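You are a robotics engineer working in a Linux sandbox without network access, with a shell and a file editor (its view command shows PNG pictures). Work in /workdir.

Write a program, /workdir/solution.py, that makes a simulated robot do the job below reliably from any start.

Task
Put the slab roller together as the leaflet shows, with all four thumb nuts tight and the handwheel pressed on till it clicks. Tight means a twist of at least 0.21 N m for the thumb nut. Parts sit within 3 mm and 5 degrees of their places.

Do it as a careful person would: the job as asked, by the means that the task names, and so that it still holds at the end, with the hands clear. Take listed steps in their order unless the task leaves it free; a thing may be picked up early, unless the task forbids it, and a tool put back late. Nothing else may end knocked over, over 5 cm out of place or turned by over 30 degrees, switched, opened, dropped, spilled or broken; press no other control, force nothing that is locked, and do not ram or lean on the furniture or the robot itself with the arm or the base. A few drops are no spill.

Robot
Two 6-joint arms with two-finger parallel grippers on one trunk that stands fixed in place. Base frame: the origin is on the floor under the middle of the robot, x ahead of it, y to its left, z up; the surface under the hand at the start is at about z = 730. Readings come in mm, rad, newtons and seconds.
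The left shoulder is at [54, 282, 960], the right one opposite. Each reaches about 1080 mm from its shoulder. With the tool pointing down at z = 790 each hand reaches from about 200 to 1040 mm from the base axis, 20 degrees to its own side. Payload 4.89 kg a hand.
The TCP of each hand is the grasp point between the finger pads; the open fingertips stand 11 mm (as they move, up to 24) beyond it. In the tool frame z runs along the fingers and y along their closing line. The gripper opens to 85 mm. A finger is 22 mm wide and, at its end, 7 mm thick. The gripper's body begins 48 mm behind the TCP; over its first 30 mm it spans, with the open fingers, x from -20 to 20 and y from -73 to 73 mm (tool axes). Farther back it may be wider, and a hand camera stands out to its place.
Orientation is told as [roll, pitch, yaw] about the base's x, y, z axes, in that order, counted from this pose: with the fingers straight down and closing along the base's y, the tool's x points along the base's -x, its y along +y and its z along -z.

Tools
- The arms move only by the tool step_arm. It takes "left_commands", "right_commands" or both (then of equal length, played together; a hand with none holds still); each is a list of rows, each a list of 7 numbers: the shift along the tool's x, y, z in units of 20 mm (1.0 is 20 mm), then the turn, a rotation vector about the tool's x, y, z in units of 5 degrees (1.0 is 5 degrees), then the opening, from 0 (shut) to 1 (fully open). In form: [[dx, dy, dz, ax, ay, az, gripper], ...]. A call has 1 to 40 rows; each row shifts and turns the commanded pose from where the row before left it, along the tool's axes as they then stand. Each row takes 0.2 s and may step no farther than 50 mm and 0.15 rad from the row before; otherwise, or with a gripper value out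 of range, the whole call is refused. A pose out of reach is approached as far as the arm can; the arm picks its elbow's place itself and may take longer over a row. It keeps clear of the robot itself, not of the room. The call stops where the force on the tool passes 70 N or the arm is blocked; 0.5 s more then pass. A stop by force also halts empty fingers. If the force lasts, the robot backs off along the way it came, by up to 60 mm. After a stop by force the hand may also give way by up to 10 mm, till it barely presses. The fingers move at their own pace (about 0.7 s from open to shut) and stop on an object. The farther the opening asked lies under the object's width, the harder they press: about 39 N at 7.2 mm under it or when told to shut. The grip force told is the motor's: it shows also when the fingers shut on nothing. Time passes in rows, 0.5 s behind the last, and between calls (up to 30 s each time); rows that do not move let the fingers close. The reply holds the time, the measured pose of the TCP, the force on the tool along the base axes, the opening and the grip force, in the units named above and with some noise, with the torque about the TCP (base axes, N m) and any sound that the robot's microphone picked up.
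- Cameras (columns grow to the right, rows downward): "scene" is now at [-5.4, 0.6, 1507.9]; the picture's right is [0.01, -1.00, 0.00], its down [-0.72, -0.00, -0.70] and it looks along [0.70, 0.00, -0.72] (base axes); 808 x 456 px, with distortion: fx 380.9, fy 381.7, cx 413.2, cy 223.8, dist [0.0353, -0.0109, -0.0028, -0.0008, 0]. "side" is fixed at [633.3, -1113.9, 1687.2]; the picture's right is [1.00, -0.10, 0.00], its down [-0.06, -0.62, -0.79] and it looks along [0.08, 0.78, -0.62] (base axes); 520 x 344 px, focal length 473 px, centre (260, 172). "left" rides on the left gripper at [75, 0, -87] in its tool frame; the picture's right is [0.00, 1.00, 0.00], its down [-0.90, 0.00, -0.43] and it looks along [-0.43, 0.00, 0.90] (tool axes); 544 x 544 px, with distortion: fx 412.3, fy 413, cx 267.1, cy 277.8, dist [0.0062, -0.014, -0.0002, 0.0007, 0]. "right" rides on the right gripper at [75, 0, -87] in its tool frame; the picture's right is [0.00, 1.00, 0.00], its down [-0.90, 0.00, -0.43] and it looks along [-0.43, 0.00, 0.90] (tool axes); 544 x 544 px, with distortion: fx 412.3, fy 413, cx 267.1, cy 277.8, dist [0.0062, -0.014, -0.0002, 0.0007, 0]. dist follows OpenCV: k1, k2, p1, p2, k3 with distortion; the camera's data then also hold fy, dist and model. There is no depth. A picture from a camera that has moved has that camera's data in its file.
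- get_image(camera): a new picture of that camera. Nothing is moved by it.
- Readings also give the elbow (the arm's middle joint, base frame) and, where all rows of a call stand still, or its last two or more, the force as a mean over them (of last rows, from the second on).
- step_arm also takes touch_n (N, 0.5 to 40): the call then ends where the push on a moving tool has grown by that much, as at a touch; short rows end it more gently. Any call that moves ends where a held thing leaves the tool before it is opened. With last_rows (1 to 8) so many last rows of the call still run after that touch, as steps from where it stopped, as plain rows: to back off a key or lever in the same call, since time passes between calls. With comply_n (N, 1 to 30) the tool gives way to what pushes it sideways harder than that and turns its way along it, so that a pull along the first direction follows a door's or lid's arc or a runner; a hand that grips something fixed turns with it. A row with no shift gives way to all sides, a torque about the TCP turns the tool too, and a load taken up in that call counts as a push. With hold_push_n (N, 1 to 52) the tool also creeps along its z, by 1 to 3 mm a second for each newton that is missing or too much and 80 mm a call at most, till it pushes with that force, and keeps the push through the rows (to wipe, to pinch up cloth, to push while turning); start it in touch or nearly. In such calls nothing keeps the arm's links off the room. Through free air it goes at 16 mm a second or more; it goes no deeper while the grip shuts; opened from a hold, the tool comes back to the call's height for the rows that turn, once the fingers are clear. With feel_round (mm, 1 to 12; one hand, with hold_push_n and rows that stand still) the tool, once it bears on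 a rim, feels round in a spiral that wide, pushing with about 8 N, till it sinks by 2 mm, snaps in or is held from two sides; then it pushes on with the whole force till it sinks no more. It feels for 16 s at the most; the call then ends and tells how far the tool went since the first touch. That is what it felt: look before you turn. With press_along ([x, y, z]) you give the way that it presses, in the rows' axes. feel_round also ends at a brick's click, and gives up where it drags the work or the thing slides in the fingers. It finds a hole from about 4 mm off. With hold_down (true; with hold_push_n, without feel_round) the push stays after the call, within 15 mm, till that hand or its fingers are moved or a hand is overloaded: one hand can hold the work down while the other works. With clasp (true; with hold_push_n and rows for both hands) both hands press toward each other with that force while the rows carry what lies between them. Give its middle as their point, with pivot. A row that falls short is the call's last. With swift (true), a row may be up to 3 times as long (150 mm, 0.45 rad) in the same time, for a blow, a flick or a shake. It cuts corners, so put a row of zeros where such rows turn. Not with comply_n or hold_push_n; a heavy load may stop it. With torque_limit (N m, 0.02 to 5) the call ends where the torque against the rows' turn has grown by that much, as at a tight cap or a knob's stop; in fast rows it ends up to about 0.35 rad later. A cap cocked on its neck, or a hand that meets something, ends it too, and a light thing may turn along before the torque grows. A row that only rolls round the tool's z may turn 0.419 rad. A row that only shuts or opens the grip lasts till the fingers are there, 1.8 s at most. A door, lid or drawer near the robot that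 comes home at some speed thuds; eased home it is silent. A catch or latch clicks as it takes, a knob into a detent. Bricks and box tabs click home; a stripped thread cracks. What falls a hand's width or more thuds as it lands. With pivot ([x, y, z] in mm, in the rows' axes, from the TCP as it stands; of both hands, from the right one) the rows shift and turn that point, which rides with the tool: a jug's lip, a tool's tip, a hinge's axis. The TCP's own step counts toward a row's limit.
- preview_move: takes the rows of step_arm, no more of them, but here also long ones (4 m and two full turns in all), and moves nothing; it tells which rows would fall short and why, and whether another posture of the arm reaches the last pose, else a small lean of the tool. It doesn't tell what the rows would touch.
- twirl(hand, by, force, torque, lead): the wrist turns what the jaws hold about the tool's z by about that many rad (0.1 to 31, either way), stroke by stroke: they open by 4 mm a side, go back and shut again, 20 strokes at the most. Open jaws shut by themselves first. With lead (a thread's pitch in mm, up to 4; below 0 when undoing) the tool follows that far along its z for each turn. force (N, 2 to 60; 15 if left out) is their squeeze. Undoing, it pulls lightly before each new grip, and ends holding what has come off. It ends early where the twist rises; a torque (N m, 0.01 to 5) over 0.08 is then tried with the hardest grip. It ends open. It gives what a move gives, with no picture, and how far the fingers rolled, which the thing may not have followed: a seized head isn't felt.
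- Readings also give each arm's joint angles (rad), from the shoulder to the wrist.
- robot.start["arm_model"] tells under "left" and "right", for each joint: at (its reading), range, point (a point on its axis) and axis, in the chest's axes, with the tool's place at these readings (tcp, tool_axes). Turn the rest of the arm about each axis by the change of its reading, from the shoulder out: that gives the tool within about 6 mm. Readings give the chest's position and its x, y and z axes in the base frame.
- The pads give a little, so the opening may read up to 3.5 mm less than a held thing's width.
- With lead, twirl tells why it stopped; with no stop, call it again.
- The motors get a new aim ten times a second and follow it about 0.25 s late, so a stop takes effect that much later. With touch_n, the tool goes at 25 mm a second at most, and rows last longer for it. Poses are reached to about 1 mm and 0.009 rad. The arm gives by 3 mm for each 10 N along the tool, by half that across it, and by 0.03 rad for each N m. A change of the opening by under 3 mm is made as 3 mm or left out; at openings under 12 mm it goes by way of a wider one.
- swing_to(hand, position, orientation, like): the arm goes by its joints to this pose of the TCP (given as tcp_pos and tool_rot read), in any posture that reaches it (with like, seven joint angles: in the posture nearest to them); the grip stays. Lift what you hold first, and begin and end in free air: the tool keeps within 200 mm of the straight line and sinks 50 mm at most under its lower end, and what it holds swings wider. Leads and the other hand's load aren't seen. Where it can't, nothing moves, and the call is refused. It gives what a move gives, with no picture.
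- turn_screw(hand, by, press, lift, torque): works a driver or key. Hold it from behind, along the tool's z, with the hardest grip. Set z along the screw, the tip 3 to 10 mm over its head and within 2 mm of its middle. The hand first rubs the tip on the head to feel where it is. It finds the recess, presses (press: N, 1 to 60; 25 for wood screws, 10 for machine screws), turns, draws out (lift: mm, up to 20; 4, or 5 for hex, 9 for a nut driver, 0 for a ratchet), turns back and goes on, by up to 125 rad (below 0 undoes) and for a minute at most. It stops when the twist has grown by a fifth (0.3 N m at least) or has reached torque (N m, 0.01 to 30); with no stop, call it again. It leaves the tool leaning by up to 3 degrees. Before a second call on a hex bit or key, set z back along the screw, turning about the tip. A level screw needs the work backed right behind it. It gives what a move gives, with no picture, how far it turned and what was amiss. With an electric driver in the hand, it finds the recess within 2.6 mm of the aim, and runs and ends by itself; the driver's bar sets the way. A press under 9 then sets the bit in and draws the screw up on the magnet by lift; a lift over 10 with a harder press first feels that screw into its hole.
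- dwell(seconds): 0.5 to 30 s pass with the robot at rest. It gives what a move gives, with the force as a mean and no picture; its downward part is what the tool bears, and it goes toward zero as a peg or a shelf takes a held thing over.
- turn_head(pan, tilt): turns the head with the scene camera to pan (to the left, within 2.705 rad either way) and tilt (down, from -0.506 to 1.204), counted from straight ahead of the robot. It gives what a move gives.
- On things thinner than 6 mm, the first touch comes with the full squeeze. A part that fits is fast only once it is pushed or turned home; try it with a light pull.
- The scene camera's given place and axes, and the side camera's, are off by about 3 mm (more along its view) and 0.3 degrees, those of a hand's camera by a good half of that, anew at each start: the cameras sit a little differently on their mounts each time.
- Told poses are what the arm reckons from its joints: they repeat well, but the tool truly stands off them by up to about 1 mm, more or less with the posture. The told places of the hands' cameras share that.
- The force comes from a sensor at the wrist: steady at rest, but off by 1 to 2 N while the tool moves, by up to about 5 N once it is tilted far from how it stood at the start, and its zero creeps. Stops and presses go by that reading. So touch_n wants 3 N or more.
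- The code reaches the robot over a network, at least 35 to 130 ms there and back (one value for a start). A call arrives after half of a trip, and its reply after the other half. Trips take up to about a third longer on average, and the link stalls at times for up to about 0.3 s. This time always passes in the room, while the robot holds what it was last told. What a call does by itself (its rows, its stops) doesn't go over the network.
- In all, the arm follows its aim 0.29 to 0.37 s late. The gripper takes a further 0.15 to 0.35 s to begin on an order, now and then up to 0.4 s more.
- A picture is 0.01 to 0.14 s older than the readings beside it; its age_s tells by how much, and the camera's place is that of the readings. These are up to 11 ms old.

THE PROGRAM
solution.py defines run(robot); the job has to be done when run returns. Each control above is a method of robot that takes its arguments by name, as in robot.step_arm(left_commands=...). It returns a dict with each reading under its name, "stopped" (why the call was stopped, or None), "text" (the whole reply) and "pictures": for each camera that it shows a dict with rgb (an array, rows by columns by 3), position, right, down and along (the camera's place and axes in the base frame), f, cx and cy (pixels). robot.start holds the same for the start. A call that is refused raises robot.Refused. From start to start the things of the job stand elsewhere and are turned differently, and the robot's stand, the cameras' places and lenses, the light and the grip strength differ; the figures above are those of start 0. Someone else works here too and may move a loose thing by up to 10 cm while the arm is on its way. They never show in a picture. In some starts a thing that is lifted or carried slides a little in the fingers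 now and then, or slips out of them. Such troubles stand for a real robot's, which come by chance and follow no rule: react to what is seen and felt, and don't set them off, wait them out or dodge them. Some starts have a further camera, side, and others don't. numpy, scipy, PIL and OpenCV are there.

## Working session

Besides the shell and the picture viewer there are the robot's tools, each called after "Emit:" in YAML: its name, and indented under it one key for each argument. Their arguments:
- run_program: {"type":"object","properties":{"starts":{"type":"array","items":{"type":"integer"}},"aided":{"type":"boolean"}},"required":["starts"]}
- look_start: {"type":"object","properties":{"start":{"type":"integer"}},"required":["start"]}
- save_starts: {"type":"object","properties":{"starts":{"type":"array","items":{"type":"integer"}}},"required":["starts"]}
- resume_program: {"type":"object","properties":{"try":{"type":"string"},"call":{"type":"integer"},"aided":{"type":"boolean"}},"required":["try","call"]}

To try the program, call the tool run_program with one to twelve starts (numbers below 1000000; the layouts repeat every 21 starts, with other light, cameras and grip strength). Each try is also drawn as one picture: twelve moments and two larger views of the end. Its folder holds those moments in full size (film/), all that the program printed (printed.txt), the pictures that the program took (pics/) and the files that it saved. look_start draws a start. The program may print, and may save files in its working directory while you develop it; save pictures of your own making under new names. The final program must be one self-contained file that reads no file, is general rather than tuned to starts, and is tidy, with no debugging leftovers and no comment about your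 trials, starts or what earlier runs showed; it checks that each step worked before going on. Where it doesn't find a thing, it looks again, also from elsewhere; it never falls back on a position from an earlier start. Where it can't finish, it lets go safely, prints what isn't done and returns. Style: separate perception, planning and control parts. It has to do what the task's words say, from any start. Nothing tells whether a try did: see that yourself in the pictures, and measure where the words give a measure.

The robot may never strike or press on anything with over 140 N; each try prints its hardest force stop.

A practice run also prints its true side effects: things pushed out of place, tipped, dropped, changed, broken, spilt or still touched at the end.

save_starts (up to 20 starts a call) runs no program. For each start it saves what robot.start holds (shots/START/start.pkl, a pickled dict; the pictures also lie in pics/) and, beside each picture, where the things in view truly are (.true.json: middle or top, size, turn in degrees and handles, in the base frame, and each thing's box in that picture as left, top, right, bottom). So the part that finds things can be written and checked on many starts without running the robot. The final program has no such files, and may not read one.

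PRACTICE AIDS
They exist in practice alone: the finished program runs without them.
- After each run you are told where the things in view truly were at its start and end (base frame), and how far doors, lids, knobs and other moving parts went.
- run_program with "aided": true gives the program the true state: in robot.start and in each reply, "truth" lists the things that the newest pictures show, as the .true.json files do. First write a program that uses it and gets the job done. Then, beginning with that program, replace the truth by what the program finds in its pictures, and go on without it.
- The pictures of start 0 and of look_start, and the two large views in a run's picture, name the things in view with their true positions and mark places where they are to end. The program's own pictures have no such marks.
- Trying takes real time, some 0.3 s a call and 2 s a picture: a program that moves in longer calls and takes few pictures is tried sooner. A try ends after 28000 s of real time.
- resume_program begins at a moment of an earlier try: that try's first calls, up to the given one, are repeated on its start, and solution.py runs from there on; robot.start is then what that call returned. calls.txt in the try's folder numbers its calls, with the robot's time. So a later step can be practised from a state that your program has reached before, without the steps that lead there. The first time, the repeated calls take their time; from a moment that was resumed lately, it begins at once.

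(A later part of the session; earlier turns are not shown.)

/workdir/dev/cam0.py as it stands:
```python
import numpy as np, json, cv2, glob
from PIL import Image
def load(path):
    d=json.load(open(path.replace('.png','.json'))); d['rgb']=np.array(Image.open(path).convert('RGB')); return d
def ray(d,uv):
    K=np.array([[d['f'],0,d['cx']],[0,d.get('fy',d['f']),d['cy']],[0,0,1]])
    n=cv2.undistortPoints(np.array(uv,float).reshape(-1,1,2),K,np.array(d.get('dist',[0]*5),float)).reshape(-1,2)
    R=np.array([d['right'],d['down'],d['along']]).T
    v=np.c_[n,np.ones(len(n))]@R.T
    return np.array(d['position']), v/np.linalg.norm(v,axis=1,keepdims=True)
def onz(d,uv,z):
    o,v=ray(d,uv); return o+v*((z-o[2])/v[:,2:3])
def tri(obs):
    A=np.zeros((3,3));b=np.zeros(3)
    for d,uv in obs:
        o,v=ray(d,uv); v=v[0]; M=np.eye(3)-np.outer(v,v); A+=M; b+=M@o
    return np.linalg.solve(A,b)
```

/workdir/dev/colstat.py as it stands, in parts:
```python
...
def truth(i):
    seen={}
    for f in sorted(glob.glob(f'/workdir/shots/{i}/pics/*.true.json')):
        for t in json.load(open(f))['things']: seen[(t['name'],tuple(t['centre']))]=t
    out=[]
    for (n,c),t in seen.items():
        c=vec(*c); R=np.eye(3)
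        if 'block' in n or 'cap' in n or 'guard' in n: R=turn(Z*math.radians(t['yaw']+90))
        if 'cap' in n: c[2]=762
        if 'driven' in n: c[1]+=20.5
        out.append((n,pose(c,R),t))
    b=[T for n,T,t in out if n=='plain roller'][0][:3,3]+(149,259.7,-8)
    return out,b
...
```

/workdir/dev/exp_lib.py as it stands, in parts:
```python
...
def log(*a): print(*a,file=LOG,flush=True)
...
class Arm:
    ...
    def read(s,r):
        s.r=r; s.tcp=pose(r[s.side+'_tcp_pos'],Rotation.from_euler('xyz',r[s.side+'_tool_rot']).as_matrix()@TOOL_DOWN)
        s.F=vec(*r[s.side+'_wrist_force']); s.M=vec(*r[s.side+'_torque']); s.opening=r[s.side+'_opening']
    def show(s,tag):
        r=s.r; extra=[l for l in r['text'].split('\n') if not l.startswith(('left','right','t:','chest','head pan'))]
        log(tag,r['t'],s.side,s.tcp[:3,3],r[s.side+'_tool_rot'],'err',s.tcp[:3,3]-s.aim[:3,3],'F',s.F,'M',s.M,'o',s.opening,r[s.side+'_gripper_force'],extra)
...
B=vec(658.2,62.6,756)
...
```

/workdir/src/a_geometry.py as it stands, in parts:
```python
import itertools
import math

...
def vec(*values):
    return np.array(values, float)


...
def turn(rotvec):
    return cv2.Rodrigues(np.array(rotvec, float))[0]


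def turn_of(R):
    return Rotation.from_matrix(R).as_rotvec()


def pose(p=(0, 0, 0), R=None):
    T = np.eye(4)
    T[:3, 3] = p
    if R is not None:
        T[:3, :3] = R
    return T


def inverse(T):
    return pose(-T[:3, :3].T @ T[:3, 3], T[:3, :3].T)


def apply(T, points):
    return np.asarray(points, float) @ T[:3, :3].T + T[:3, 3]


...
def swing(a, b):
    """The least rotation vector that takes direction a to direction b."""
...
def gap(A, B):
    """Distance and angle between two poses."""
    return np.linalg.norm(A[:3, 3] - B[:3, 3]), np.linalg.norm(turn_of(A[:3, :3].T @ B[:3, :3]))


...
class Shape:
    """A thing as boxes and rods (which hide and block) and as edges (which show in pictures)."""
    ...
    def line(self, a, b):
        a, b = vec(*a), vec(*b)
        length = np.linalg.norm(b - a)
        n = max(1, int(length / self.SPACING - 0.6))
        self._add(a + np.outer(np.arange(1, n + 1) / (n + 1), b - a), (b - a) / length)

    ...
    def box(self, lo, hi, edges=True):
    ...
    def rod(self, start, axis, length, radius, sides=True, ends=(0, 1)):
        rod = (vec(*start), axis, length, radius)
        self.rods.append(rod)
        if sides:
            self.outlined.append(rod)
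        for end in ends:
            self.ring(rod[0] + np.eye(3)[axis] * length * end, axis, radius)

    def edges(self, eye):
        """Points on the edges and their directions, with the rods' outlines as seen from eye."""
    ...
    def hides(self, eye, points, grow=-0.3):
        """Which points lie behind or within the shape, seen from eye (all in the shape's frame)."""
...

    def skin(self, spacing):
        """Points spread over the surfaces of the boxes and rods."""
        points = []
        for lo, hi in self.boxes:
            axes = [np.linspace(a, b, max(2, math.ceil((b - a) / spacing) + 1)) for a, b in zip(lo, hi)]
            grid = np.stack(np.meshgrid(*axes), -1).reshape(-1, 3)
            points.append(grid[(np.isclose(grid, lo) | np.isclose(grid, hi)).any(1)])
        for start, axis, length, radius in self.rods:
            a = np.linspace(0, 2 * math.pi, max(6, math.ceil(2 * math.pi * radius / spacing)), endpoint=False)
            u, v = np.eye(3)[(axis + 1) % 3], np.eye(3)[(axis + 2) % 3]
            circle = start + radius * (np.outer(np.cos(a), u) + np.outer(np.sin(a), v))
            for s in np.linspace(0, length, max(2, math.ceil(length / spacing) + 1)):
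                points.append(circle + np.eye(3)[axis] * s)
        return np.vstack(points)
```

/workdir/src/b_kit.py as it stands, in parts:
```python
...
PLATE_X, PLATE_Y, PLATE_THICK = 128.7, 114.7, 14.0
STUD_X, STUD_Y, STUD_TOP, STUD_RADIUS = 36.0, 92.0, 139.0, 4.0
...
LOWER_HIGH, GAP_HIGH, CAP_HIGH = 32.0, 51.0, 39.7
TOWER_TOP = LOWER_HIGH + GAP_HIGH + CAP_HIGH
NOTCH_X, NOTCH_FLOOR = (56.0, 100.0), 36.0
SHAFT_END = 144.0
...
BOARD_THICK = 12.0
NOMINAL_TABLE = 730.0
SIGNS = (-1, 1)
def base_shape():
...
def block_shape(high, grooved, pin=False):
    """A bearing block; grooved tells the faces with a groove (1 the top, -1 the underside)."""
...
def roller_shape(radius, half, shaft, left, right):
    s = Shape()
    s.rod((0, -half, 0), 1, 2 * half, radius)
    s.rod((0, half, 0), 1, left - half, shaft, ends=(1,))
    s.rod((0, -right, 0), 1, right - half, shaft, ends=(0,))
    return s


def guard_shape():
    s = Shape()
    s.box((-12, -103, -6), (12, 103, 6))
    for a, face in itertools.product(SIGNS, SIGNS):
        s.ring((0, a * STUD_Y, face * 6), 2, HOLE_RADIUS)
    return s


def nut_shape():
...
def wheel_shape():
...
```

View /tmp/m.png

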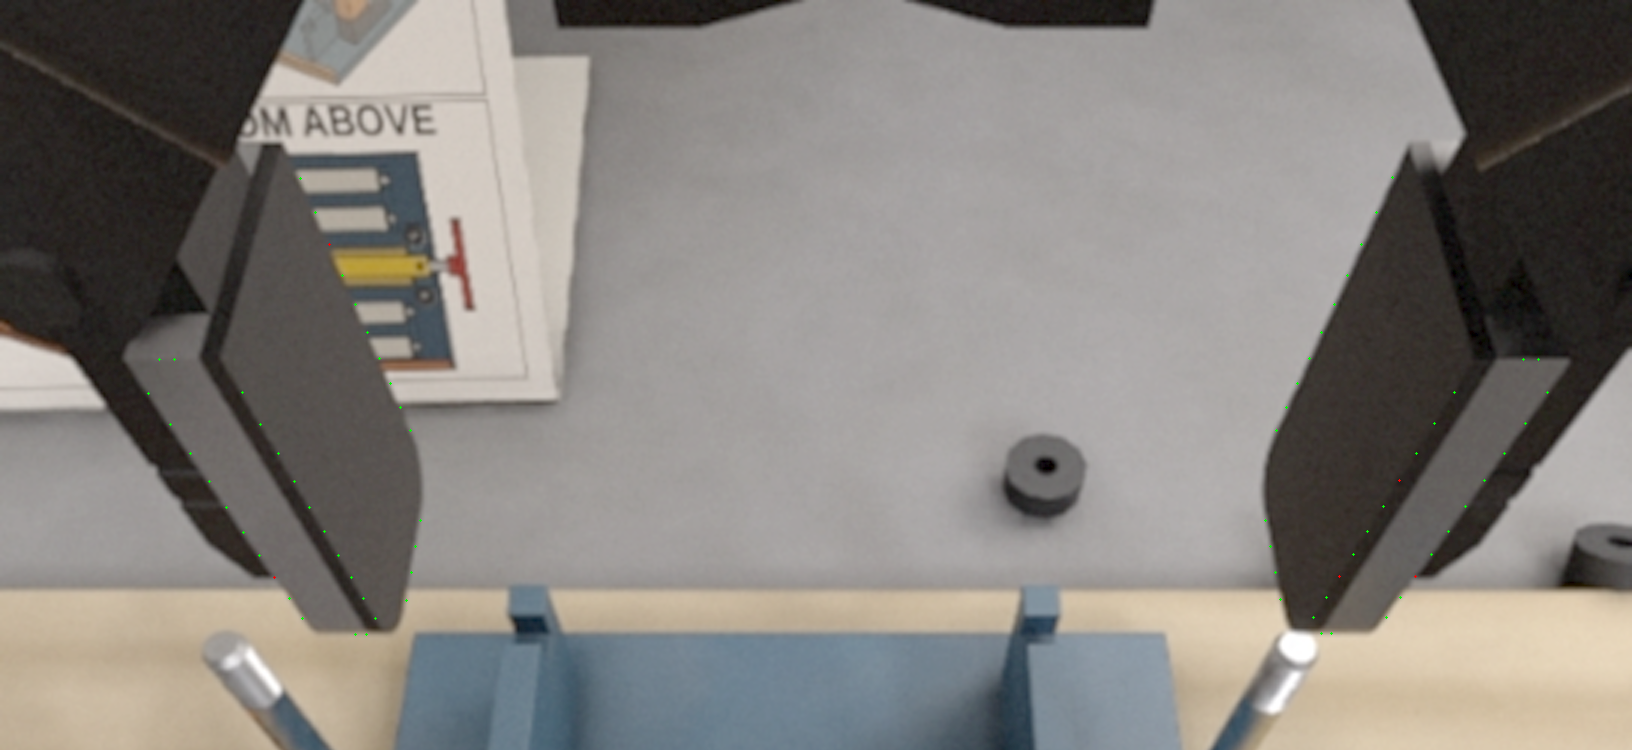

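View /tmp/m2.png

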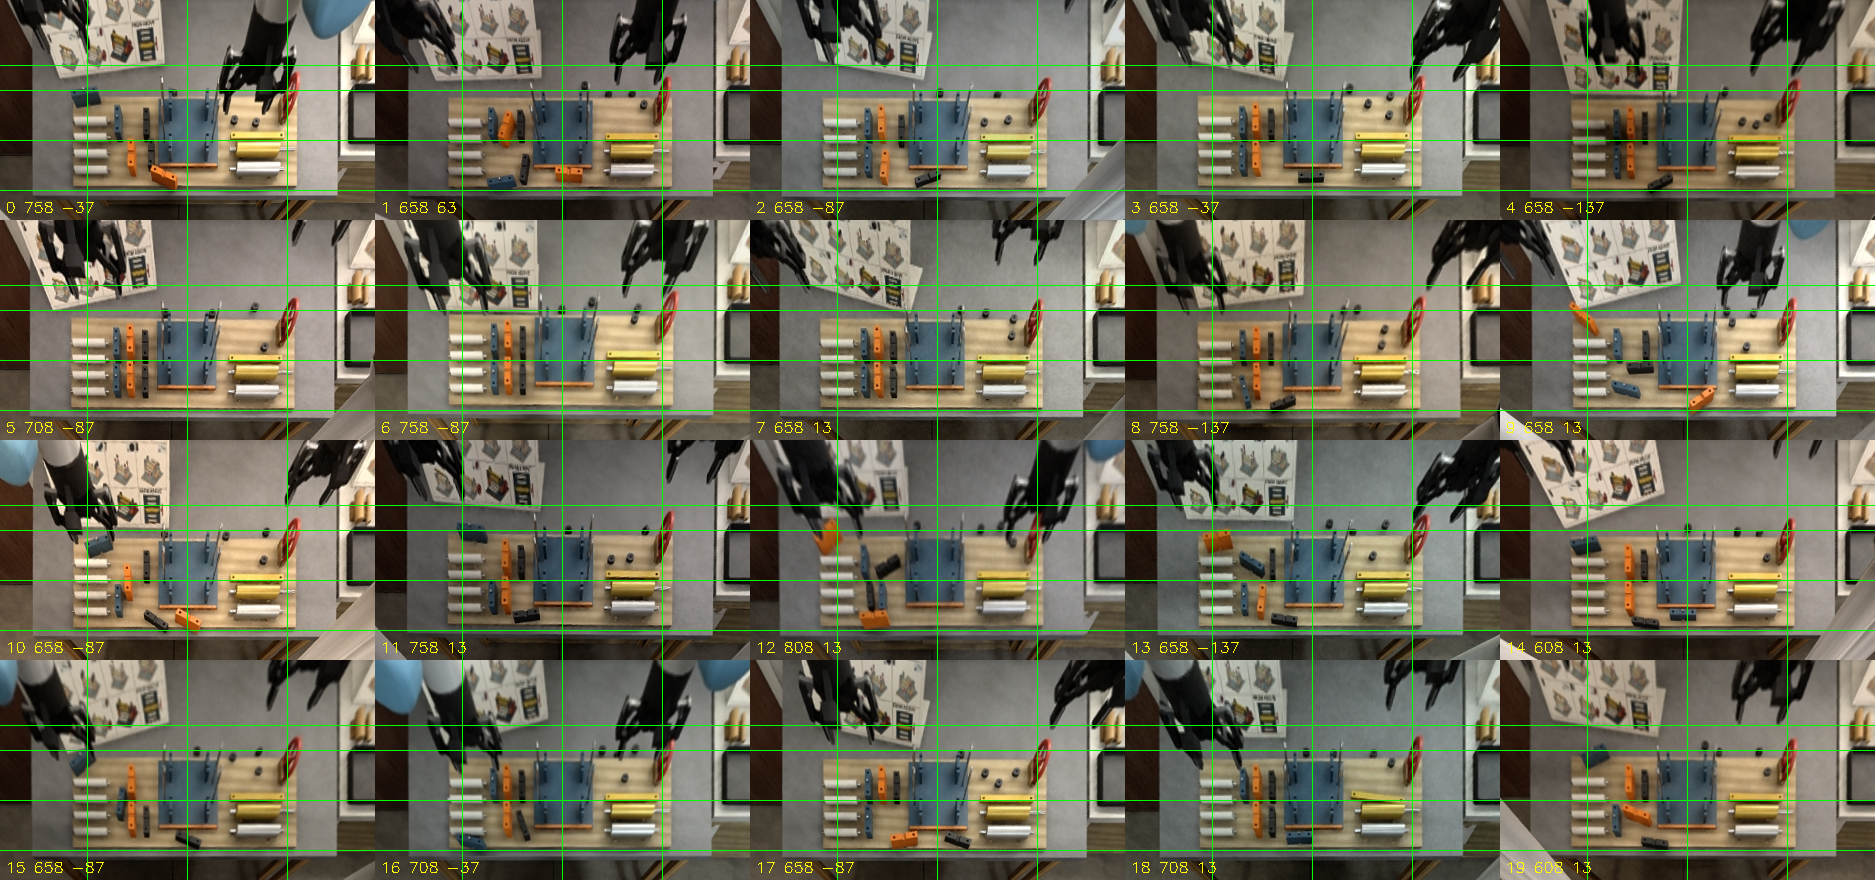

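```bash
cd /workdir; cat >> src/b_kit.py <<'EOF'
def slab(lo, hi):
    s = Shape()
    s.box(lo, hi)
    return s


def half_turns(*axes):
    return [np.eye(3)] + [turn(axis * math.pi) for axis in axes]


class Kind:
    """A kind of part.

    flips are the turns that leave it as it was, spin is the axis it is round about (if any),
    rests are the ways it can lie on a flat top (the first is the usual one), and each pinch is
    a point between two faces, the direction across them and their distance.
    """

    def __init__(self, name, shape, colour, seats, flips, rests, pinches, spin=None):
        self.name, self.shape, self.colour, self.spin = name, shape, colour, spin
        self.seats, self.flips, self.pinches = [pose(seat) for seat in seats], flips, pinches
        self.rests = [turn(rest) for rest in rests]
        self.skin = shape.skin(4.0)
        self.reach = np.linalg.norm(self.skin, axis=1).max()

    def height(self, R):
        """How far the middle stands over the lowest point."""
        return -(self.skin @ R[2]).min()

    def nearest(self, T, like):
        """Of the poses that look the same as T, the one that is turned least from like."""
        options = [T[:3, :3] @ flip for flip in self.flips]
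        if self.spin is not None:
            options = [turn(swing(like[:3, self.spin], R[:, self.spin])) @ like[:3, :3] for R in options]
        return pose(T[:3, 3], max(options, key=lambda R: np.trace(like[:3, :3].T @ R)))


def block_kind(name, colour, high, below, grooved, pin=False):
    flips = half_turns(X, Y, Z) if len(grooved) == 2 else half_turns(Z)
    rests = [0 * X, X * math.pi / 2, Y * math.pi / 2] + ([] if pin or len(grooved) == 2 else [X * math.pi])
    pinches = [(vec(x, 0, z), Y, 22.0) for x in (0, -5, 5, -10, 10, -24, 24, -38, 38)
               for z in (high / 2 - 9, 9 - high / 2)]
    pinches += [(vec(x, y, 0), Z, high) for x in (-22, 22, -38, 38) for y in (-2, 2)]
    return Kind(name, block_shape(high, grooved, pin), colour, [(0, b * STUD_Y, below + high / 2) for b in SIGNS],
                flips, rests, pinches)


def roller_kind(name, colour, radius, half, shaft, ends, seats):
    return Kind(name, roller_shape(radius, half, shaft, *ends), colour, seats,
                half_turns(Z) if ends[0] == ends[1] else half_turns(), [0 * X],
                [(vec(0, y, 0), X, 2 * radius) for y in (0, -15, 15, -32, 32)], spin=1)


BASE_SHAPE = base_shape()
BASE = Kind("base", BASE_SHAPE, "blue", [], half_turns(), [0 * X], [])
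LOWER = block_kind("lower bearing block", "dark", LOWER_HIGH, 0.0, (1,))
GAP = block_kind("gap block", "orange", GAP_HIGH, LOWER_HIGH, (1, -1))
CAP = block_kind("bearing cap", "blue", CAP_HIGH, LOWER_HIGH + GAP_HIGH, (-1,), pin=True)
PLAIN = roller_kind("plain roller", "pale", 22.5, 79.1, 6.0, (103.2, 103.2), [(0, 0, LOWER_HIGH)])
DRIVEN = roller_kind("driven roller", "yellow", 22.5, 79.1, 6.0, (103.2, SHAFT_END), [(0, 0, LOWER_HIGH + GAP_HIGH)])
FEED = roller_kind("feed roller", "pale", 12.9, 60.0, 4.0, (73.8, 73.8),
                   [(a * x, 0, NOTCH_FLOOR + 4) for x in NOTCH_X for a in SIGNS])
GUARD = Kind("guard bar", guard_shape(), "yellow", [(0, 0, TOWER_TOP + 6)], half_turns(X, Y, Z),
             [0 * X, Y * math.pi / 2],
             [(vec(0, y, 0), axis, wide) for y in (0, -20, 20, -45, 45) for axis, wide in ((X, 24.0), (Z, 12.0))])
NUT = Kind("thumb nut", nut_shape(), "dark", [(a * STUD_X, b * STUD_Y, TOWER_TOP + 8) for b in SIGNS for a in SIGNS],
           half_turns(), [0 * X, X * math.pi / 2, X * math.pi], [(vec(0, 0, 2.5), Y, 27.5)], spin=2)
WHEEL = Kind("handwheel", wheel_shape(), "red", [(0, 3 - SHAFT_END, LOWER_HIGH + GAP_HIGH)], half_turns(),
             [0 * X, X * math.pi / 2, -X * math.pi / 2], [(vec(0, 0, 49), Y, 12.0)], spin=1)
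STEPS = [LOWER, PLAIN, GAP, DRIVEN, CAP, NUT, FEED, GUARD, WHEEL]


# ---- The hand, in the tool's frame ---------------------------------------------------

FULL_OPENING = 85.0
CAMERA_SLANT = math.radians(25.5)
HAND_CAMERA = pose((75, 0, -87.2), turn(-Y * CAMERA_SLANT) @ turn(Z * math.pi / 2))


def fingertip(opening):
    """How far the fingertips stand beyond the TCP."""
    return math.sqrt(57.0 ** 2 - (opening / 2 - 5.5) ** 2) - 32.3


def hand_shape(opening, whole=True):
    """The gripper at an opening; without whole, only what its own camera can see of it."""
    s, h, t = Shape(), opening / 2, fingertip(opening)
    knuckle = -66 - 26 * (opening / FULL_OPENING) ** 1.3
    for b in SIGNS:
        s.box((-11, b * h, t - 38), (11, b * (h + 7.5), t), edges=False)
        s.box((-9, b * (h + 7), t - 40), (9, b * (h + 14), t - 5), edges=False)
        s.box((-14, b * h, t - 54), (14, b * (h + 19), t - 37), edges=False)
        s.box((-14, b * h, t - 55), (14, b * (h + 34), t - 42), edges=False)
        for start, end, wide in (((h + 10, t - 50), (13, -80), 18.5), ((h + 27, t - 51), (62, knuckle + 4), 14.0)):
            for y, z in np.linspace(start, end, 5)[1:]:
                s.box((-wide, b * (y - 7), z - 6), (wide, b * (y + 7), z + 6), edges=False)
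    s.box((-20, -26, -62), (20, 26, -47), edges=False)
    s.box((-20, -45, -101), (20, 45, -60), edges=False)
    if whole:
        s.box((-57, -18, -122), (-30, 18, -82), edges=False)
        s.box((64, -14, -116), (100, 14, -81), edges=False)
        s.box((37, -6, -128), (70, 6, -102), edges=False)
        s.rod((0, 0, -290), 2, 190, 39.0, sides=False, ends=())
    return s


def pad_edges():
    """The edges of the wide open finger pads that the hand's own camera sees."""
    s = Shape()
    s.SPACING = 1.0
    for b in SIGNS:
        inner, outer = b * 42.55, b * 49.15
        s.line((11, outer, -25), (11, outer, 8))
        s.line((-11, inner, -25), (-11, inner, 8))
        s.line((8, inner, 11.15), (-8, inner, 11.15))
        s.line((8.7, inner + b, 11.15), (8.7, outer, 11.15))
    return s


EOF
cat > src/c_perception.py <<'EOF'
# =====================================================================================
# Perception.  Colours tell roughly where a thing is; its edges then tell exactly.
# =====================================================================================

DEGREE = math.pi / 180
RESTING = vec(6, 6, 1.0, 0.4 * DEGREE, 0.4 * DEGREE, 6 * DEGREE)
ANYHOW = vec(6, 6, 6, 12 * DEGREE, 12 * DEGREE, 12 * DEGREE)
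STEADY = vec(0.4, 0.4, 0.3, 0.04 * DEGREE, 0.04 * DEGREE, 0.08 * DEGREE)


def ramp(values, low, high):
    return np.clip((values - low) / (high - low), 0, 1)


class Lens:
    """What has been learnt about one camera: how it sits on its mount, and its colour cast."""

    def __init__(self):
        self.mount = np.eye(4)
        self.cast = vec(0.05, 0.045)


class View:
    """One picture, freed of distortion, with its camera.  opening is given for a hand's camera."""

    def __init__(self, picture, lens, opening=None):
        self.lens, self.opening = lens, opening
        self.focal, self.centre = vec(picture["f"], picture.get("fy", picture["f"])), vec(picture["cx"], picture["cy"])
        K = np.array([[self.focal[0], 0, self.centre[0]], [0, self.focal[1], self.centre[1]], [0, 0, 1]])
        rgb = np.ascontiguousarray(picture["rgb"], np.uint8)
        self.size = np.array(rgb.shape[1::-1])
        maps = cv2.initUndistortRectifyMap(K, vec(*picture.get("dist", np.zeros(5))), None, K, rgb.shape[1::-1],
                                           cv2.CV_32FC1)
        self.rgb = cv2.remap(rgb, *maps, cv2.INTER_CUBIC, borderMode=cv2.BORDER_REPLICATE)
        u, _, vt = np.linalg.svd(np.array([picture["right"], picture["down"], picture["along"]], float).T)
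        self.told = pose(picture["position"], u @ vt)
        self.tool = self.told @ inverse(HAND_CAMERA)
        self.blinds = [] if opening is None else [(hand_shape(opening, whole=False), self.tool)]

    @property
    def T(self):
        return self.told @ self.lens.mount

    def project(self, points):
        """Pixels and depths of points."""
        q = apply(inverse(self.T), points)
        return q[..., :2] / np.maximum(q[..., 2:], 1.0) * self.focal + self.centre, q[..., 2]

    def shows(self, points, border=4):
        uv, depth = self.project(points)
        return (depth > 25) & (uv > border).all(-1) & (uv < self.size - 1 - border).all(-1)

    def sees(self, points, others):
        """Which points are in the picture and hidden neither by the hand nor by other things."""
        seen, eye = self.shows(points), self.T[:3, 3]
        for things, grow in ((others, -0.3), (self.blinds, 1.0)):
            for shape, T in things:
                if seen.any():
                    back = inverse(T)
                    seen[seen] = ~shape.hides(apply(back, eye), apply(back, points[seen]), grow)
        return seen

    def cover(self, things):
        """The mask of the pixels that things cover."""
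        mask = np.zeros(self.rgb.shape[:2], np.uint8)
        for shape, T in things:
            for corners in shape.hulls():
                uv, depth = self.project(apply(T, corners))
                if depth.min() > 10:
                    cv2.fillConvexPoly(mask, cv2.convexHull(np.clip(uv, -9000, 9000).round().astype(np.int32)), 1)
        return cv2.dilate(mask, np.ones((3, 3), np.uint8)) > 0

    def tints(self):
        """Red over green, green over blue (both without the cast) and brightness, as logarithms."""
        q = np.log(cv2.GaussianBlur(self.rgb, (0, 0), 0.9).astype(np.float32) + 4)
        return (q[..., 0] - q[..., 1] - np.float32(self.lens.cast[0]),
                q[..., 1] - q[..., 2] - np.float32(self.lens.cast[1]), q.max(2))

    def learn_cast(self):
        """Take the commonest near-grey in the picture for true grey."""
        rg, gb, bright = (a[::3, ::3] for a in self.tints())
        lit = (bright > math.log(80)) & (bright < math.log(225))
        tints, grey = np.c_[rg[lit], gb[lit]], np.zeros(2)
        for width in (0.1, 0.07, 0.05, 0.03):
            near = tints[np.abs(tints - grey).max(1) < width]
            if len(near) > 300:
                grey = np.median(near, 0)
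        self.lens.cast = self.lens.cast + grey

    def colour(self, name):
        """For each pixel, how well it fits a colour, from 0 to 1."""
        rg, gb, bright = self.tints()
        grey = ramp(np.maximum(np.abs(rg) * 1.2, np.abs(gb)), 0.17, 0.08)
        tan = ramp(gb, 0.08, 0.15) * ramp(gb, 0.42, 0.32) * ramp(rg, -0.04, 0.03) * ramp(rg, 0.3, 0.2)
        ground = bright[(np.maximum(grey, tan) > 0.5) & (bright > math.log(65))]
        bright = bright - (np.median(ground) if ground.size > 500 else math.log(130))
        if name == "blue":
            return ramp(rg + gb, -0.1, -0.28)
        if name == "red":
            return ramp(rg, 0.3, 0.55) * ramp(gb - 0.7 * rg, 0.1, -0.1)
        if name == "orange":
            return ramp(rg, 0.2, 0.35) * ramp(gb - 0.7 * rg, -0.1, 0.1)
        if name == "yellow":
            return ramp(gb, 0.33, 0.5) * ramp(rg - 0.2 * gb, 0.25, 0.12)
        if name == "dark":
            return np.maximum(grey, ramp(bright, -0.9, -1.5) * ramp(np.abs(rg + gb), 0.4, 0.2)) * ramp(bright, 0, -0.6)
        if name == "pale":
            return grey * ramp(bright, -0.45, 0.25)
        if name == "paper":
            return ramp(np.maximum(np.abs(rg), np.abs(gb)), 0.16, 0.11) * ramp(bright, 0.12, 0.3)
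        return tan

    def edges_across(self, uv, normals, radius):
        """The three clearest edges along each normal: their offsets in pixels and their strengths."""
        def slopes(image, offsets):
            total = 0
            for aside in (-1.5, 0, 1.5):
                at = (uv[:, None] + normals[:, None] * offsets[..., None]
                      + aside * normals[:, None, ::-1] * (-1, 1)).astype(np.float32)
                total = total + cv2.remap(image, at[..., 0], at[..., 1], cv2.INTER_CUBIC,
                                          borderMode=cv2.BORDER_REPLICATE)
            return np.linalg.norm(total[:, 2:] - total[:, :-2], axis=2) / 3

        rows = np.arange(len(uv))[:, None]
        steps = np.arange(-radius - 1, radius + 1.01, 0.5)
        slope = slopes(self.smooth, np.tile(steps, (len(uv), 1)))
        peaks = np.where((slope[:, 1:-1] >= slope[:, :-2]) & (slope[:, 1:-1] > slope[:, 2:]), slope[:, 1:-1], 0)
        best = np.argsort(-np.minimum(peaks, 20) + 0.02 * np.abs(steps[2:-2]), axis=1)[:, :3]
        offsets, strengths = steps[2:-2][best], peaks[rows, best]
        if radius <= 4:
            # Blur acts on light, not on pixel values, so only there does an edge keep its place.
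            fine = np.arange(-2, 2.01, 0.5)
            for k in range(2):
                slope = slopes(self.light, offsets[:, k, None] + fine)
                i = slope[:, 1:-1].argmax(1)[:, None] + 1
                a, b, c = (slope[rows, i + j][:, 0] for j in (-1, 0, 1))
                offsets[:, k] += fine[i[:, 0] + 1] + np.clip(0.25 * (a - c) / np.minimum(a - 2 * b + c, -1e-9),
                                                             -0.25, 0.25)
        return offsets, strengths

    @functools.cached_property
    def smooth(self):
        return cv2.GaussianBlur(self.rgb.astype(np.float32), (0, 0), 0.7)

    @functools.cached_property
    def light(self):
        return cv2.GaussianBlur((self.rgb.astype(np.float32) / 255) ** 2.1, (0, 0), 0.7)


class Outline:
    """The visible edge points of a shape in one view, with the picture's edges near each."""

    def __init__(self, view, shape, T, others, radius, on_hand=False):
        self.view = view
        local, tangents = shape.edges(apply(inverse(T), view.T[:3, 3]))
        points = apply(T, local)
        uv, depth = view.project(points)
        along = view.project(points + 0.1 * tangents @ T[:3, :3].T)[0] - uv
        length = np.linalg.norm(along, axis=1)
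        keep = view.shows(points) if on_hand else view.sees(points, [(shape, T)] + others)
        keep &= length * depth / view.focal[0] > 0.025
        self.local, self.uv = local[keep], uv[keep]
        self.normals = along[keep, ::-1] * (-1, 1) / length[keep, None]
        if len(self.local):
            self.offsets, strengths = view.edges_across(self.uv, self.normals, radius)
            self.trust = ramp(strengths, 1.5, 9.0)
            self.clear = strengths > 2.5

    def misfits(self, T):
        moved = ((self.view.project(apply(T, self.local))[0] - self.uv) * self.normals).sum(1)
        return self.offsets - moved[:, None]

    def pull(self, T, blur):
        """Each point's misfit, its weight, and its derivatives by the shape's and the camera's pose."""
        misfits = self.misfits(T)
        weights = self.trust * np.exp(-0.5 * (misfits / blur) ** 2)
        total = weights.sum(1)
        misfit = (weights * misfits).sum(1) / (total + 1e-9)
        points, camera = apply(T, self.local), self.view.T
        q = apply(inverse(camera), points)
        g = self.normals * self.view.focal / q[:, 2:]
        g = np.c_[g, -(g * q[:, :2]).sum(1) / q[:, 2]]
        outer = g @ camera[:3, :3].T
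        return (misfit, total / (total + 0.25) / max(blur, 1.0) ** 2,
                np.c_[outer, np.cross(points - T[:3, 3], outer)], -np.c_[g, np.cross(q, g)])

    def matched(self, T):
        return (self.clear & (np.abs(self.misfits(T)) < 0.8)).any(1)


def outlines(views, shape, T, others, radius, on_hand=False):
    found = (Outline(view, shape, T, others, radius, on_hand) for view in views)
    return [outline for outline in found if len(outline.local)]


def nudged(T, step):
    return pose(T[:3, 3] + step[:3], turn(step[3:]) @ T[:3, :3])


def offset_from(T, start):
    return np.r_[T[:3, 3] - start[:3, 3], turn_of(T[:3, :3] @ start[:3, :3].T)]


def fit_pose(views, shape, T, others, leeway, radii=(10, 4, 2), axes=np.eye(3), expected=None):
    """Move a shape till its edges lie on the pictures'.

    leeway is how far it may be from the expected pose (by default T), along and about axes.
    Returns the pose and the share of its visible edge points that found an edge.
    """
    expected = T if expected is None else expected
    both = np.kron(np.eye(2), axes)
    prior = both @ np.diag(leeway ** -2.0) @ both.T
    found = []
    for radius in radii:
        found = outlines(views, shape, T, others, radius)
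        for blur in np.geomspace(radius * 0.5, max(radius * 0.15, 0.5), 5):
            H, b = prior.copy(), -prior @ offset_from(T, expected)
            for outline in found:
                misfit, weight, J, _ = outline.pull(T, blur)
                H += J.T @ (J * weight[:, None])
                b += J.T @ (weight * misfit)
            T = nudged(T, np.linalg.solve(H, b))
    hits = [outline.matched(T) for outline in found]
    return T, sum(h.sum() for h in hits) / max(sum(len(h) for h in hits), 25)


def calibrate(views, base, others):
    """Fit a hand camera's mount and the base's pose together, by the base and the open fingers."""
    lens, pads, start = views[0].lens, pad_edges(), base
    prior = vec(8, 8, 4, 0.3 * DEGREE, 0.3 * DEGREE, 3 * DEGREE, 2, 2, 3, *[0.2 * DEGREE] * 3) ** -2.0
    for radius in (14, 10, 6, 4, 2, 2):
        found = [(outline, None) for outline in outlines(views, BASE_SHAPE, base, others, radius)]
        for view in views:
            found += [(outline, view.tool) for outline in outlines([view], pads, view.tool, [], radius, True)]
        for blur in np.geomspace(radius * 0.5, max(radius * 0.15, 0.5), 4):
            H = np.diag(prior)
            b = -prior * np.r_[offset_from(base, start), offset_from(lens.mount, np.eye(4))]
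            for outline, tool in found:
                misfit, weight, J, J_mount = outline.pull(base if tool is None else tool, blur)
                J = np.c_[J * (tool is None), J_mount]
                H += J.T @ (J * weight[:, None])
                b += J.T @ (weight * misfit)
            step = np.linalg.solve(H, b)
            base, lens.mount = nudged(base, step[:6]), lens.mount @ pose(step[6:9], turn(step[9:]))
    return fit_pose(views, BASE_SHAPE, base, others, STEADY, (2,))


class Stencil:
    """One colour in several views, without the pixels that known things cover."""

    def __init__(self, views, colour, known):
        self.views, self.maps = views, []
        for view in views:
            free = ~view.cover(known + view.blinds)
            self.maps.append(np.pad(np.stack([view.colour(colour) * free, free], -1).astype(np.float32),
                                    ((1, 1), (1, 1), (0, 0))))

    def share(self, points, doubt, otherwise):
        """The mean colour at points (an array of sets of points), leaning to otherwise where few show."""
        total = 0
        for view, values in zip(self.views, self.maps):
            uv = np.clip(view.project(points)[0] + 1.5, 0, view.size + 1).astype(np.int32)
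            total = total + values[uv[..., 1], uv[..., 0]].sum(-2)
        doubt = doubt * points.shape[-2]
        return (total[..., 0] + doubt * otherwise) / (total[..., 1] + doubt)

    def score(self, kind, places, turns, count=64):
        """How well a part at each of the poses fills the colour and ends with it."""
        inside, outside = (places[:, None] + points[:count] @ np.swapaxes(turns, -1, -2) for points in probes(kind))
        return self.share(inside, 0.15, 0.0) - 0.7 * self.share(outside, 0.15, 0.4)


def spread_out(points, count):
    """So many of the points, each as far as can be from those before it."""
    chosen, distance = [], np.linalg.norm(points, axis=1)
    for _ in range(count):
        chosen.append(points[distance.argmax()])
        away = np.linalg.norm(points - chosen[-1], axis=1)
        distance = np.minimum(distance, away) if len(chosen) > 1 else away
    return np.array(chosen)


@functools.lru_cache(None)
def probes(kind):
    """Points just within a part's coloured body and points a little outside of it."""
    body = Shape()
    body.boxes, body.rods = kind.shape.boxes[:1], kind.shape.rods if kind is WHEEL else kind.shape.rods[:1]
    if body.boxes:
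        body.rods = []
    skin, rim = body.skin(8.0), max(6.0, kind.reach / 10 if kind is BASE else 0)
    points = np.random.default_rng(0).uniform(skin.min(0) - 2 * rim, skin.max(0) + 2 * rim, (20000, 3))
    depth = body.distance(points)
    return (spread_out(points[(depth < -1.0) & (depth > -4.0)], 64),
            spread_out(points[(depth > rim) & (depth < 1.6 * rim)], 64))


def peaks_of(scores, places, turns, kind, count):
    """The best poses that differ from one another."""
    chosen = []
    for i in np.argsort(-scores)[:3000]:
        T = pose(places[i], turns[i])
        if not any(np.linalg.norm(T[:3, 3] - other[:3, 3]) < 12 and gap(kind.nearest(T, other), other)[1] < 0.35
                   for _, other in chosen):
            chosen.append((scores[i], T))
            if len(chosen) == count:
                break
    return chosen


def search(stencil, kind, spots, rests, count):
    """The likeliest poses, with their scores, of a part that rests on one of the spots."""
    places, turns = [], []
    for rest in rests:
        middles = spots + Z * kind.height(rest)
        colour = stencil.share(middles[:, None], 0.1, 0.0)
        middles = middles[colour > 0.4]
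        if kind.spin is not None and abs(rest[2, kind.spin]) > 0.99:
            yaws = [0.0]
        else:
            step = float(np.clip(6.0 / kind.reach, 0.09, 0.4))
            half = any(np.allclose(rest @ flip, turn(Z * math.pi) @ rest) for flip in kind.flips) or kind is BASE
            yaws = np.arange(0, math.pi * (1 if half else 2), step)
        for yaw in yaws:
            R = turn(Z * yaw) @ rest
            keep = middles
            if len(middles) > 150:
                keep = middles[np.argsort(-stencil.score(kind, middles, R, 12))[:max(150, len(middles) // 25)]]
            places.append(keep)
            turns.append(np.broadcast_to(R, (len(keep), 3, 3)))
    places, turns = np.vstack(places), np.vstack(turns)
    return peaks_of(stencil.score(kind, places, turns), places, turns, kind, count) if len(places) else []


def settle(stencil, kind, T, leeway, axes=np.eye(3)):
    """Shake a pose within its leeway till it fills the colour best."""
    random, spread, mean = np.random.default_rng(0), leeway.copy(), np.zeros(6)
    for _ in range(7):
        steps = random.normal(mean, spread, (250, 6))
        turns = Rotation.from_rotvec(steps[:, 3:] @ axes.T).as_matrix() @ T[:3, :3]
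        scores = stencil.score(kind, T[:3, 3] + steps[:, :3] @ axes.T, turns)
        best = steps[np.argsort(0.002 * ((steps / leeway) ** 2).sum(1) - scores)[:25]]
        mean, spread = best.mean(0), 0.7 * best.std(0) + 0.3 * spread
    return nudged(T, np.r_[axes @ mean[:3], axes @ mean[3:]])


def grid(low, high, step):
    return np.stack(np.meshgrid(*[np.arange(a, b + 1e-6, step) for a, b in zip(low, high)], indexing="ij"), -1)


def find_base(views):
    """The base's pose from afar, or None."""
    spots = grid((300, -700, NOMINAL_TABLE + BOARD_THICK), (1100, 700, NOMINAL_TABLE + BOARD_THICK), 8).reshape(-1, 3)
    blue, orange = Stencil(views, "blue", []), Stencil(views, "orange", [])
    strip = np.c_[np.full(20, 4 - PLATE_X), np.linspace(-100, 100, 20), np.zeros(20)]
    best, best_score = None, 1.0
    for score, T in search(blue, BASE, spots, BASE.rests, 3):
        T = settle(blue, BASE, T, vec(6, 6, 0.1, 1e-3, 1e-3, 3 * DEGREE))
        for flip in half_turns(Z):
            fitted, share = fit_pose(views, BASE_SHAPE, T @ pose(R=flip), [], RESTING * (1, 1, 2, 1, 1, 1), (4, 3, 2))
            total = score + share + orange.share(apply(fitted, strip)[None], 0.1, 0.0)[0]
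            if total > best_score:
                best, best_score = fitted, total
    return best


def find_board(overview, views, base, others):
    """The corners of the wooden board's top in the base's frame: (low x, low y), (high x, high y)."""
    cells = grid((-320, -620, -PLATE_THICK), (320, 620, -PLATE_THICK), 4)
    wood = Stencil([overview], "tan", []).share(apply(base, cells)[:, :, None], 0.1, 0.0) > 0.45
    wood |= (np.abs(cells[..., 0]) < PLATE_X) & (np.abs(cells[..., 1]) < PLATE_Y)
    wood = cv2.morphologyEx(wood.astype(np.uint8), cv2.MORPH_OPEN, np.ones((3, 3), np.uint8))
    labels = cv2.connectedComponents(wood, connectivity=4)[1]
    wood = labels == labels[len(labels) // 2, labels.shape[1] // 2]
    corners = np.zeros((2, 2))
    for axis in range(2):
        counts = wood.sum(1 - axis)
        along = cells[:, 0, 0] if axis == 0 else cells[0, :, 1]
        corners[:, axis] = along[np.flatnonzero(counts > 0.25 * counts.max())[[0, -1]]]
    for end, axis in itertools.product(range(2), range(2)):
        ends = np.c_[corners, [-PLATE_THICK] * 2]
        ends[:, axis] = corners[end, axis]
        side = Shape()
        side.line(*ends)
        leeway = np.where(np.arange(6) == axis, 6.0, 1e-4)
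        T, share = fit_pose(views, side, base, others, leeway, (10, 4, 2), base[:3, :3])
        if share > 0.4:
            corners[end, axis] += (inverse(base) @ T)[axis, 3]
    return corners


def find_leaflet(overview, base, board):
    """The leaflet that stands behind the board, as a shape and its pose, or None."""
    cells = grid((board[1, 0] + 6, board[0, 1], -PLATE_THICK - BOARD_THICK),
                 (board[1, 0] + 400, board[1, 1] + 200, -PLATE_THICK - BOARD_THICK), 4)
    paper = Stencil([overview], "paper", []).share(apply(base, cells)[:, :, None], 0.1, 0.0) > 0.45
    paper = cv2.morphologyEx(paper.astype(np.uint8), cv2.MORPH_OPEN, np.ones((2, 2), np.uint8))
    count, labels, stats, _ = cv2.connectedComponentsWithStats(
        cv2.morphologyEx(paper, cv2.MORPH_CLOSE, np.ones((3, 3), np.uint8)))
    if count < 2 or stats[1:, cv2.CC_STAT_AREA].max() < 800:
        return None
    paper = labels == 1 + stats[1:, cv2.CC_STAT_AREA].argmax()
    columns = np.flatnonzero(paper.any(0))
    front = cells[paper.argmax(0)[columns], columns]
    options = []
    for yaw in np.arange(-50, 51) * DEGREE:
        local = front @ turn(Z * yaw)
        on = np.abs(local[:, 0] - np.percentile(local[:, 0], 3) - 3) < 6
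        options.append((on.sum(), yaw, local[on]))
    _, yaw, foot = max(options, key=lambda option: option[0])
    origin = turn(Z * yaw) @ vec(np.median(foot[:, 0]) - 4, 0, foot[0, 2])
    return (slab((0, foot[:, 1].min() - 15, 0), (40, foot[:, 1].max() + 15, 310)),
            base @ pose(origin, turn(Z * yaw) @ turn(Y * 15 * DEGREE)))


EOF
python3 - <<'EOF'
s=open('/workdir/src/a_geometry.py').read()
s=s.replace("import itertools\n","import functools\nimport itertools\n")
s=s.replace('''    def skin(self, spacing):''','''    def hulls(self):
        """For each box and rod, points whose convex hull it is."""
        hulls = [np.array(list(itertools.product(*zip(lo, hi)))) for lo, hi in self.boxes]
        a = np.linspace(0, 2 * math.pi, 12, endpoint=False)
        for start, axis, length, radius in self.rods:
            u, v = np.eye(3)[(axis + 1) % 3], np.eye(3)[(axis + 2) % 3]
            circle = start + 1.03 * radius * (np.outer(np.cos(a), u) + np.outer(np.sin(a), v))
            hulls.append(np.vstack([circle, circle + np.eye(3)[axis] * length]))
        return hulls

    def skin(self, spacing):''')
open('/workdir/src/a_geometry.py','w').write(s)
EOF
cat > dev/sol.py <<'EOF'
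import glob as _g, sys, json, pickle, time, os
for _f in sorted(_g.glob('/workdir/src/[a-y]_*.py')): exec(compile(open(_f).read(),_f,'exec'))
import glob
from cam0 import load
np.set_printoptions(precision=2,suppress=True,linewidth=200)
KINDS={k.name:k for k in STEPS}
def truth(i):
    seen={}
    for f in sorted(glob.glob(f'/workdir/shots/{i}/pics/*.true.json')):
        for t in json.load(open(f))['things']: seen[(t['name'],tuple(t['centre']))]=t
    out=[]
    for (n,c),t in seen.items():
        c=vec(*c); R=np.eye(3)
        if 'block' in n or 'cap' in n or 'guard' in n: R=turn(Z*math.radians(t['yaw']+90))
        if 'cap' in n: c[2]=762
        if 'gap' in n: c[2]=767.5
        if 'driven' in n: c[1]+=20.5
        if 'nut' in n: R=turn(Y*math.radians(t['tilt']))
        out.append((KINDS[n],pose(c,R),t))
    b=[T for n,T,t in out if n is PLAIN][0][:3,3]+(149,259.7,-8)
    return out,b
def draw(view,things,others=(),s=1.0,col=(0,255,0),im=None):
    im=cv2.resize(view.rgb,None,fx=s,fy=s,interpolation=cv2.INTER_CUBIC) if im is None else im
    for sh,T in things:
        P=apply(T,sh.edges(apply(inverse(T),view.T[:3,3]))[0]); ok=view.sees(P,[(sh,T)]+list(others))
        for u in view.project(P[ok])[0]: cv2.circle(im,tuple(((u+0.5)*s-0.5).round().astype(int)),1 if s>1.2 else 0,col,-1)
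    return im
def sheet(ims,cols,out='/tmp/m.png'):
    h=max(i.shape[0] for i in ims); w=max(i.shape[1] for i in ims); W=np.zeros((h*((len(ims)+cols-1)//cols),w*cols,3),np.uint8)
    for k,i in enumerate(ims): W[(k//cols)*h:(k//cols)*h+i.shape[0],(k%cols)*w:(k%cols)*w+i.shape[1]]=i
    cv2.imwrite(out,W[...,::-1])
EOF
cd dev; cat > t_base.py <<'EOF'
from sol import *
print(HAND_CAMERA)
ims=[]
for i in range(20):
    s=pickle.load(open(f'/workdir/shots/{i}/start.pkl','rb')); tr,b=truth(i); t0=time.time()
    v=View(s['pictures']['scene'],Lens()); v.learn_cast(); B=find_base([v]); t1=time.time()
    if B is None: print(i,'none'); continue
    hv=[]; out=[]
    for side in ('left','right'):
        h=View(s['pictures'][side],Lens(),85.); h.learn_cast(); hv.append(h)
        B2,sh=calibrate([h],B,[]); out+= [B2[:3,3]-b,round(sh,2),h.lens.mount[:3,3]]
    bd=find_board(v,hv,B2,[(BASE_SHAPE,B2)]); lf=find_leaflet(v,B2,bd)
    print(i,B[:3,3]-b,np.degrees(turn_of(B[:3,:3])),*out,bd.ravel().round(),'%.1f %.1f'%(t1-t0,time.time()-t1))
    ims.append(draw(v,[(BASE_SHAPE,B),(slab((*bd[0],-26),(*bd[1],-14)),B2)]+([lf] if lf else []))[30:330,160:640])
sheet(ims,4)
EOF
python3 t_base.py
```

```text
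[[  0.    -0.9   -0.43  75.  ]
 [  1.     0.     0.     0.  ]
 [  0.    -0.43   0.9  -87.2 ]
 [  0.     0.     0.     1.  ]]Traceback (most recent call last):
  File "/workdir/dev/t_base.py", line 12, in <module>
    bd=find_board(v,hv,B2,[(BASE_SHAPE,B2)]); lf=find_leaflet(v,B2,bd)
  File "/workdir/src/c_perception.py", line 378, in find_board
    corners[:, axis] = along[np.flatnonzero(counts > 0.25 * counts.max())[[0, -1]]]
    ~~~~~~~^^^^^^^^^
ValueError: could not broadcast input array from shape (2,3) into shape (2,)
```

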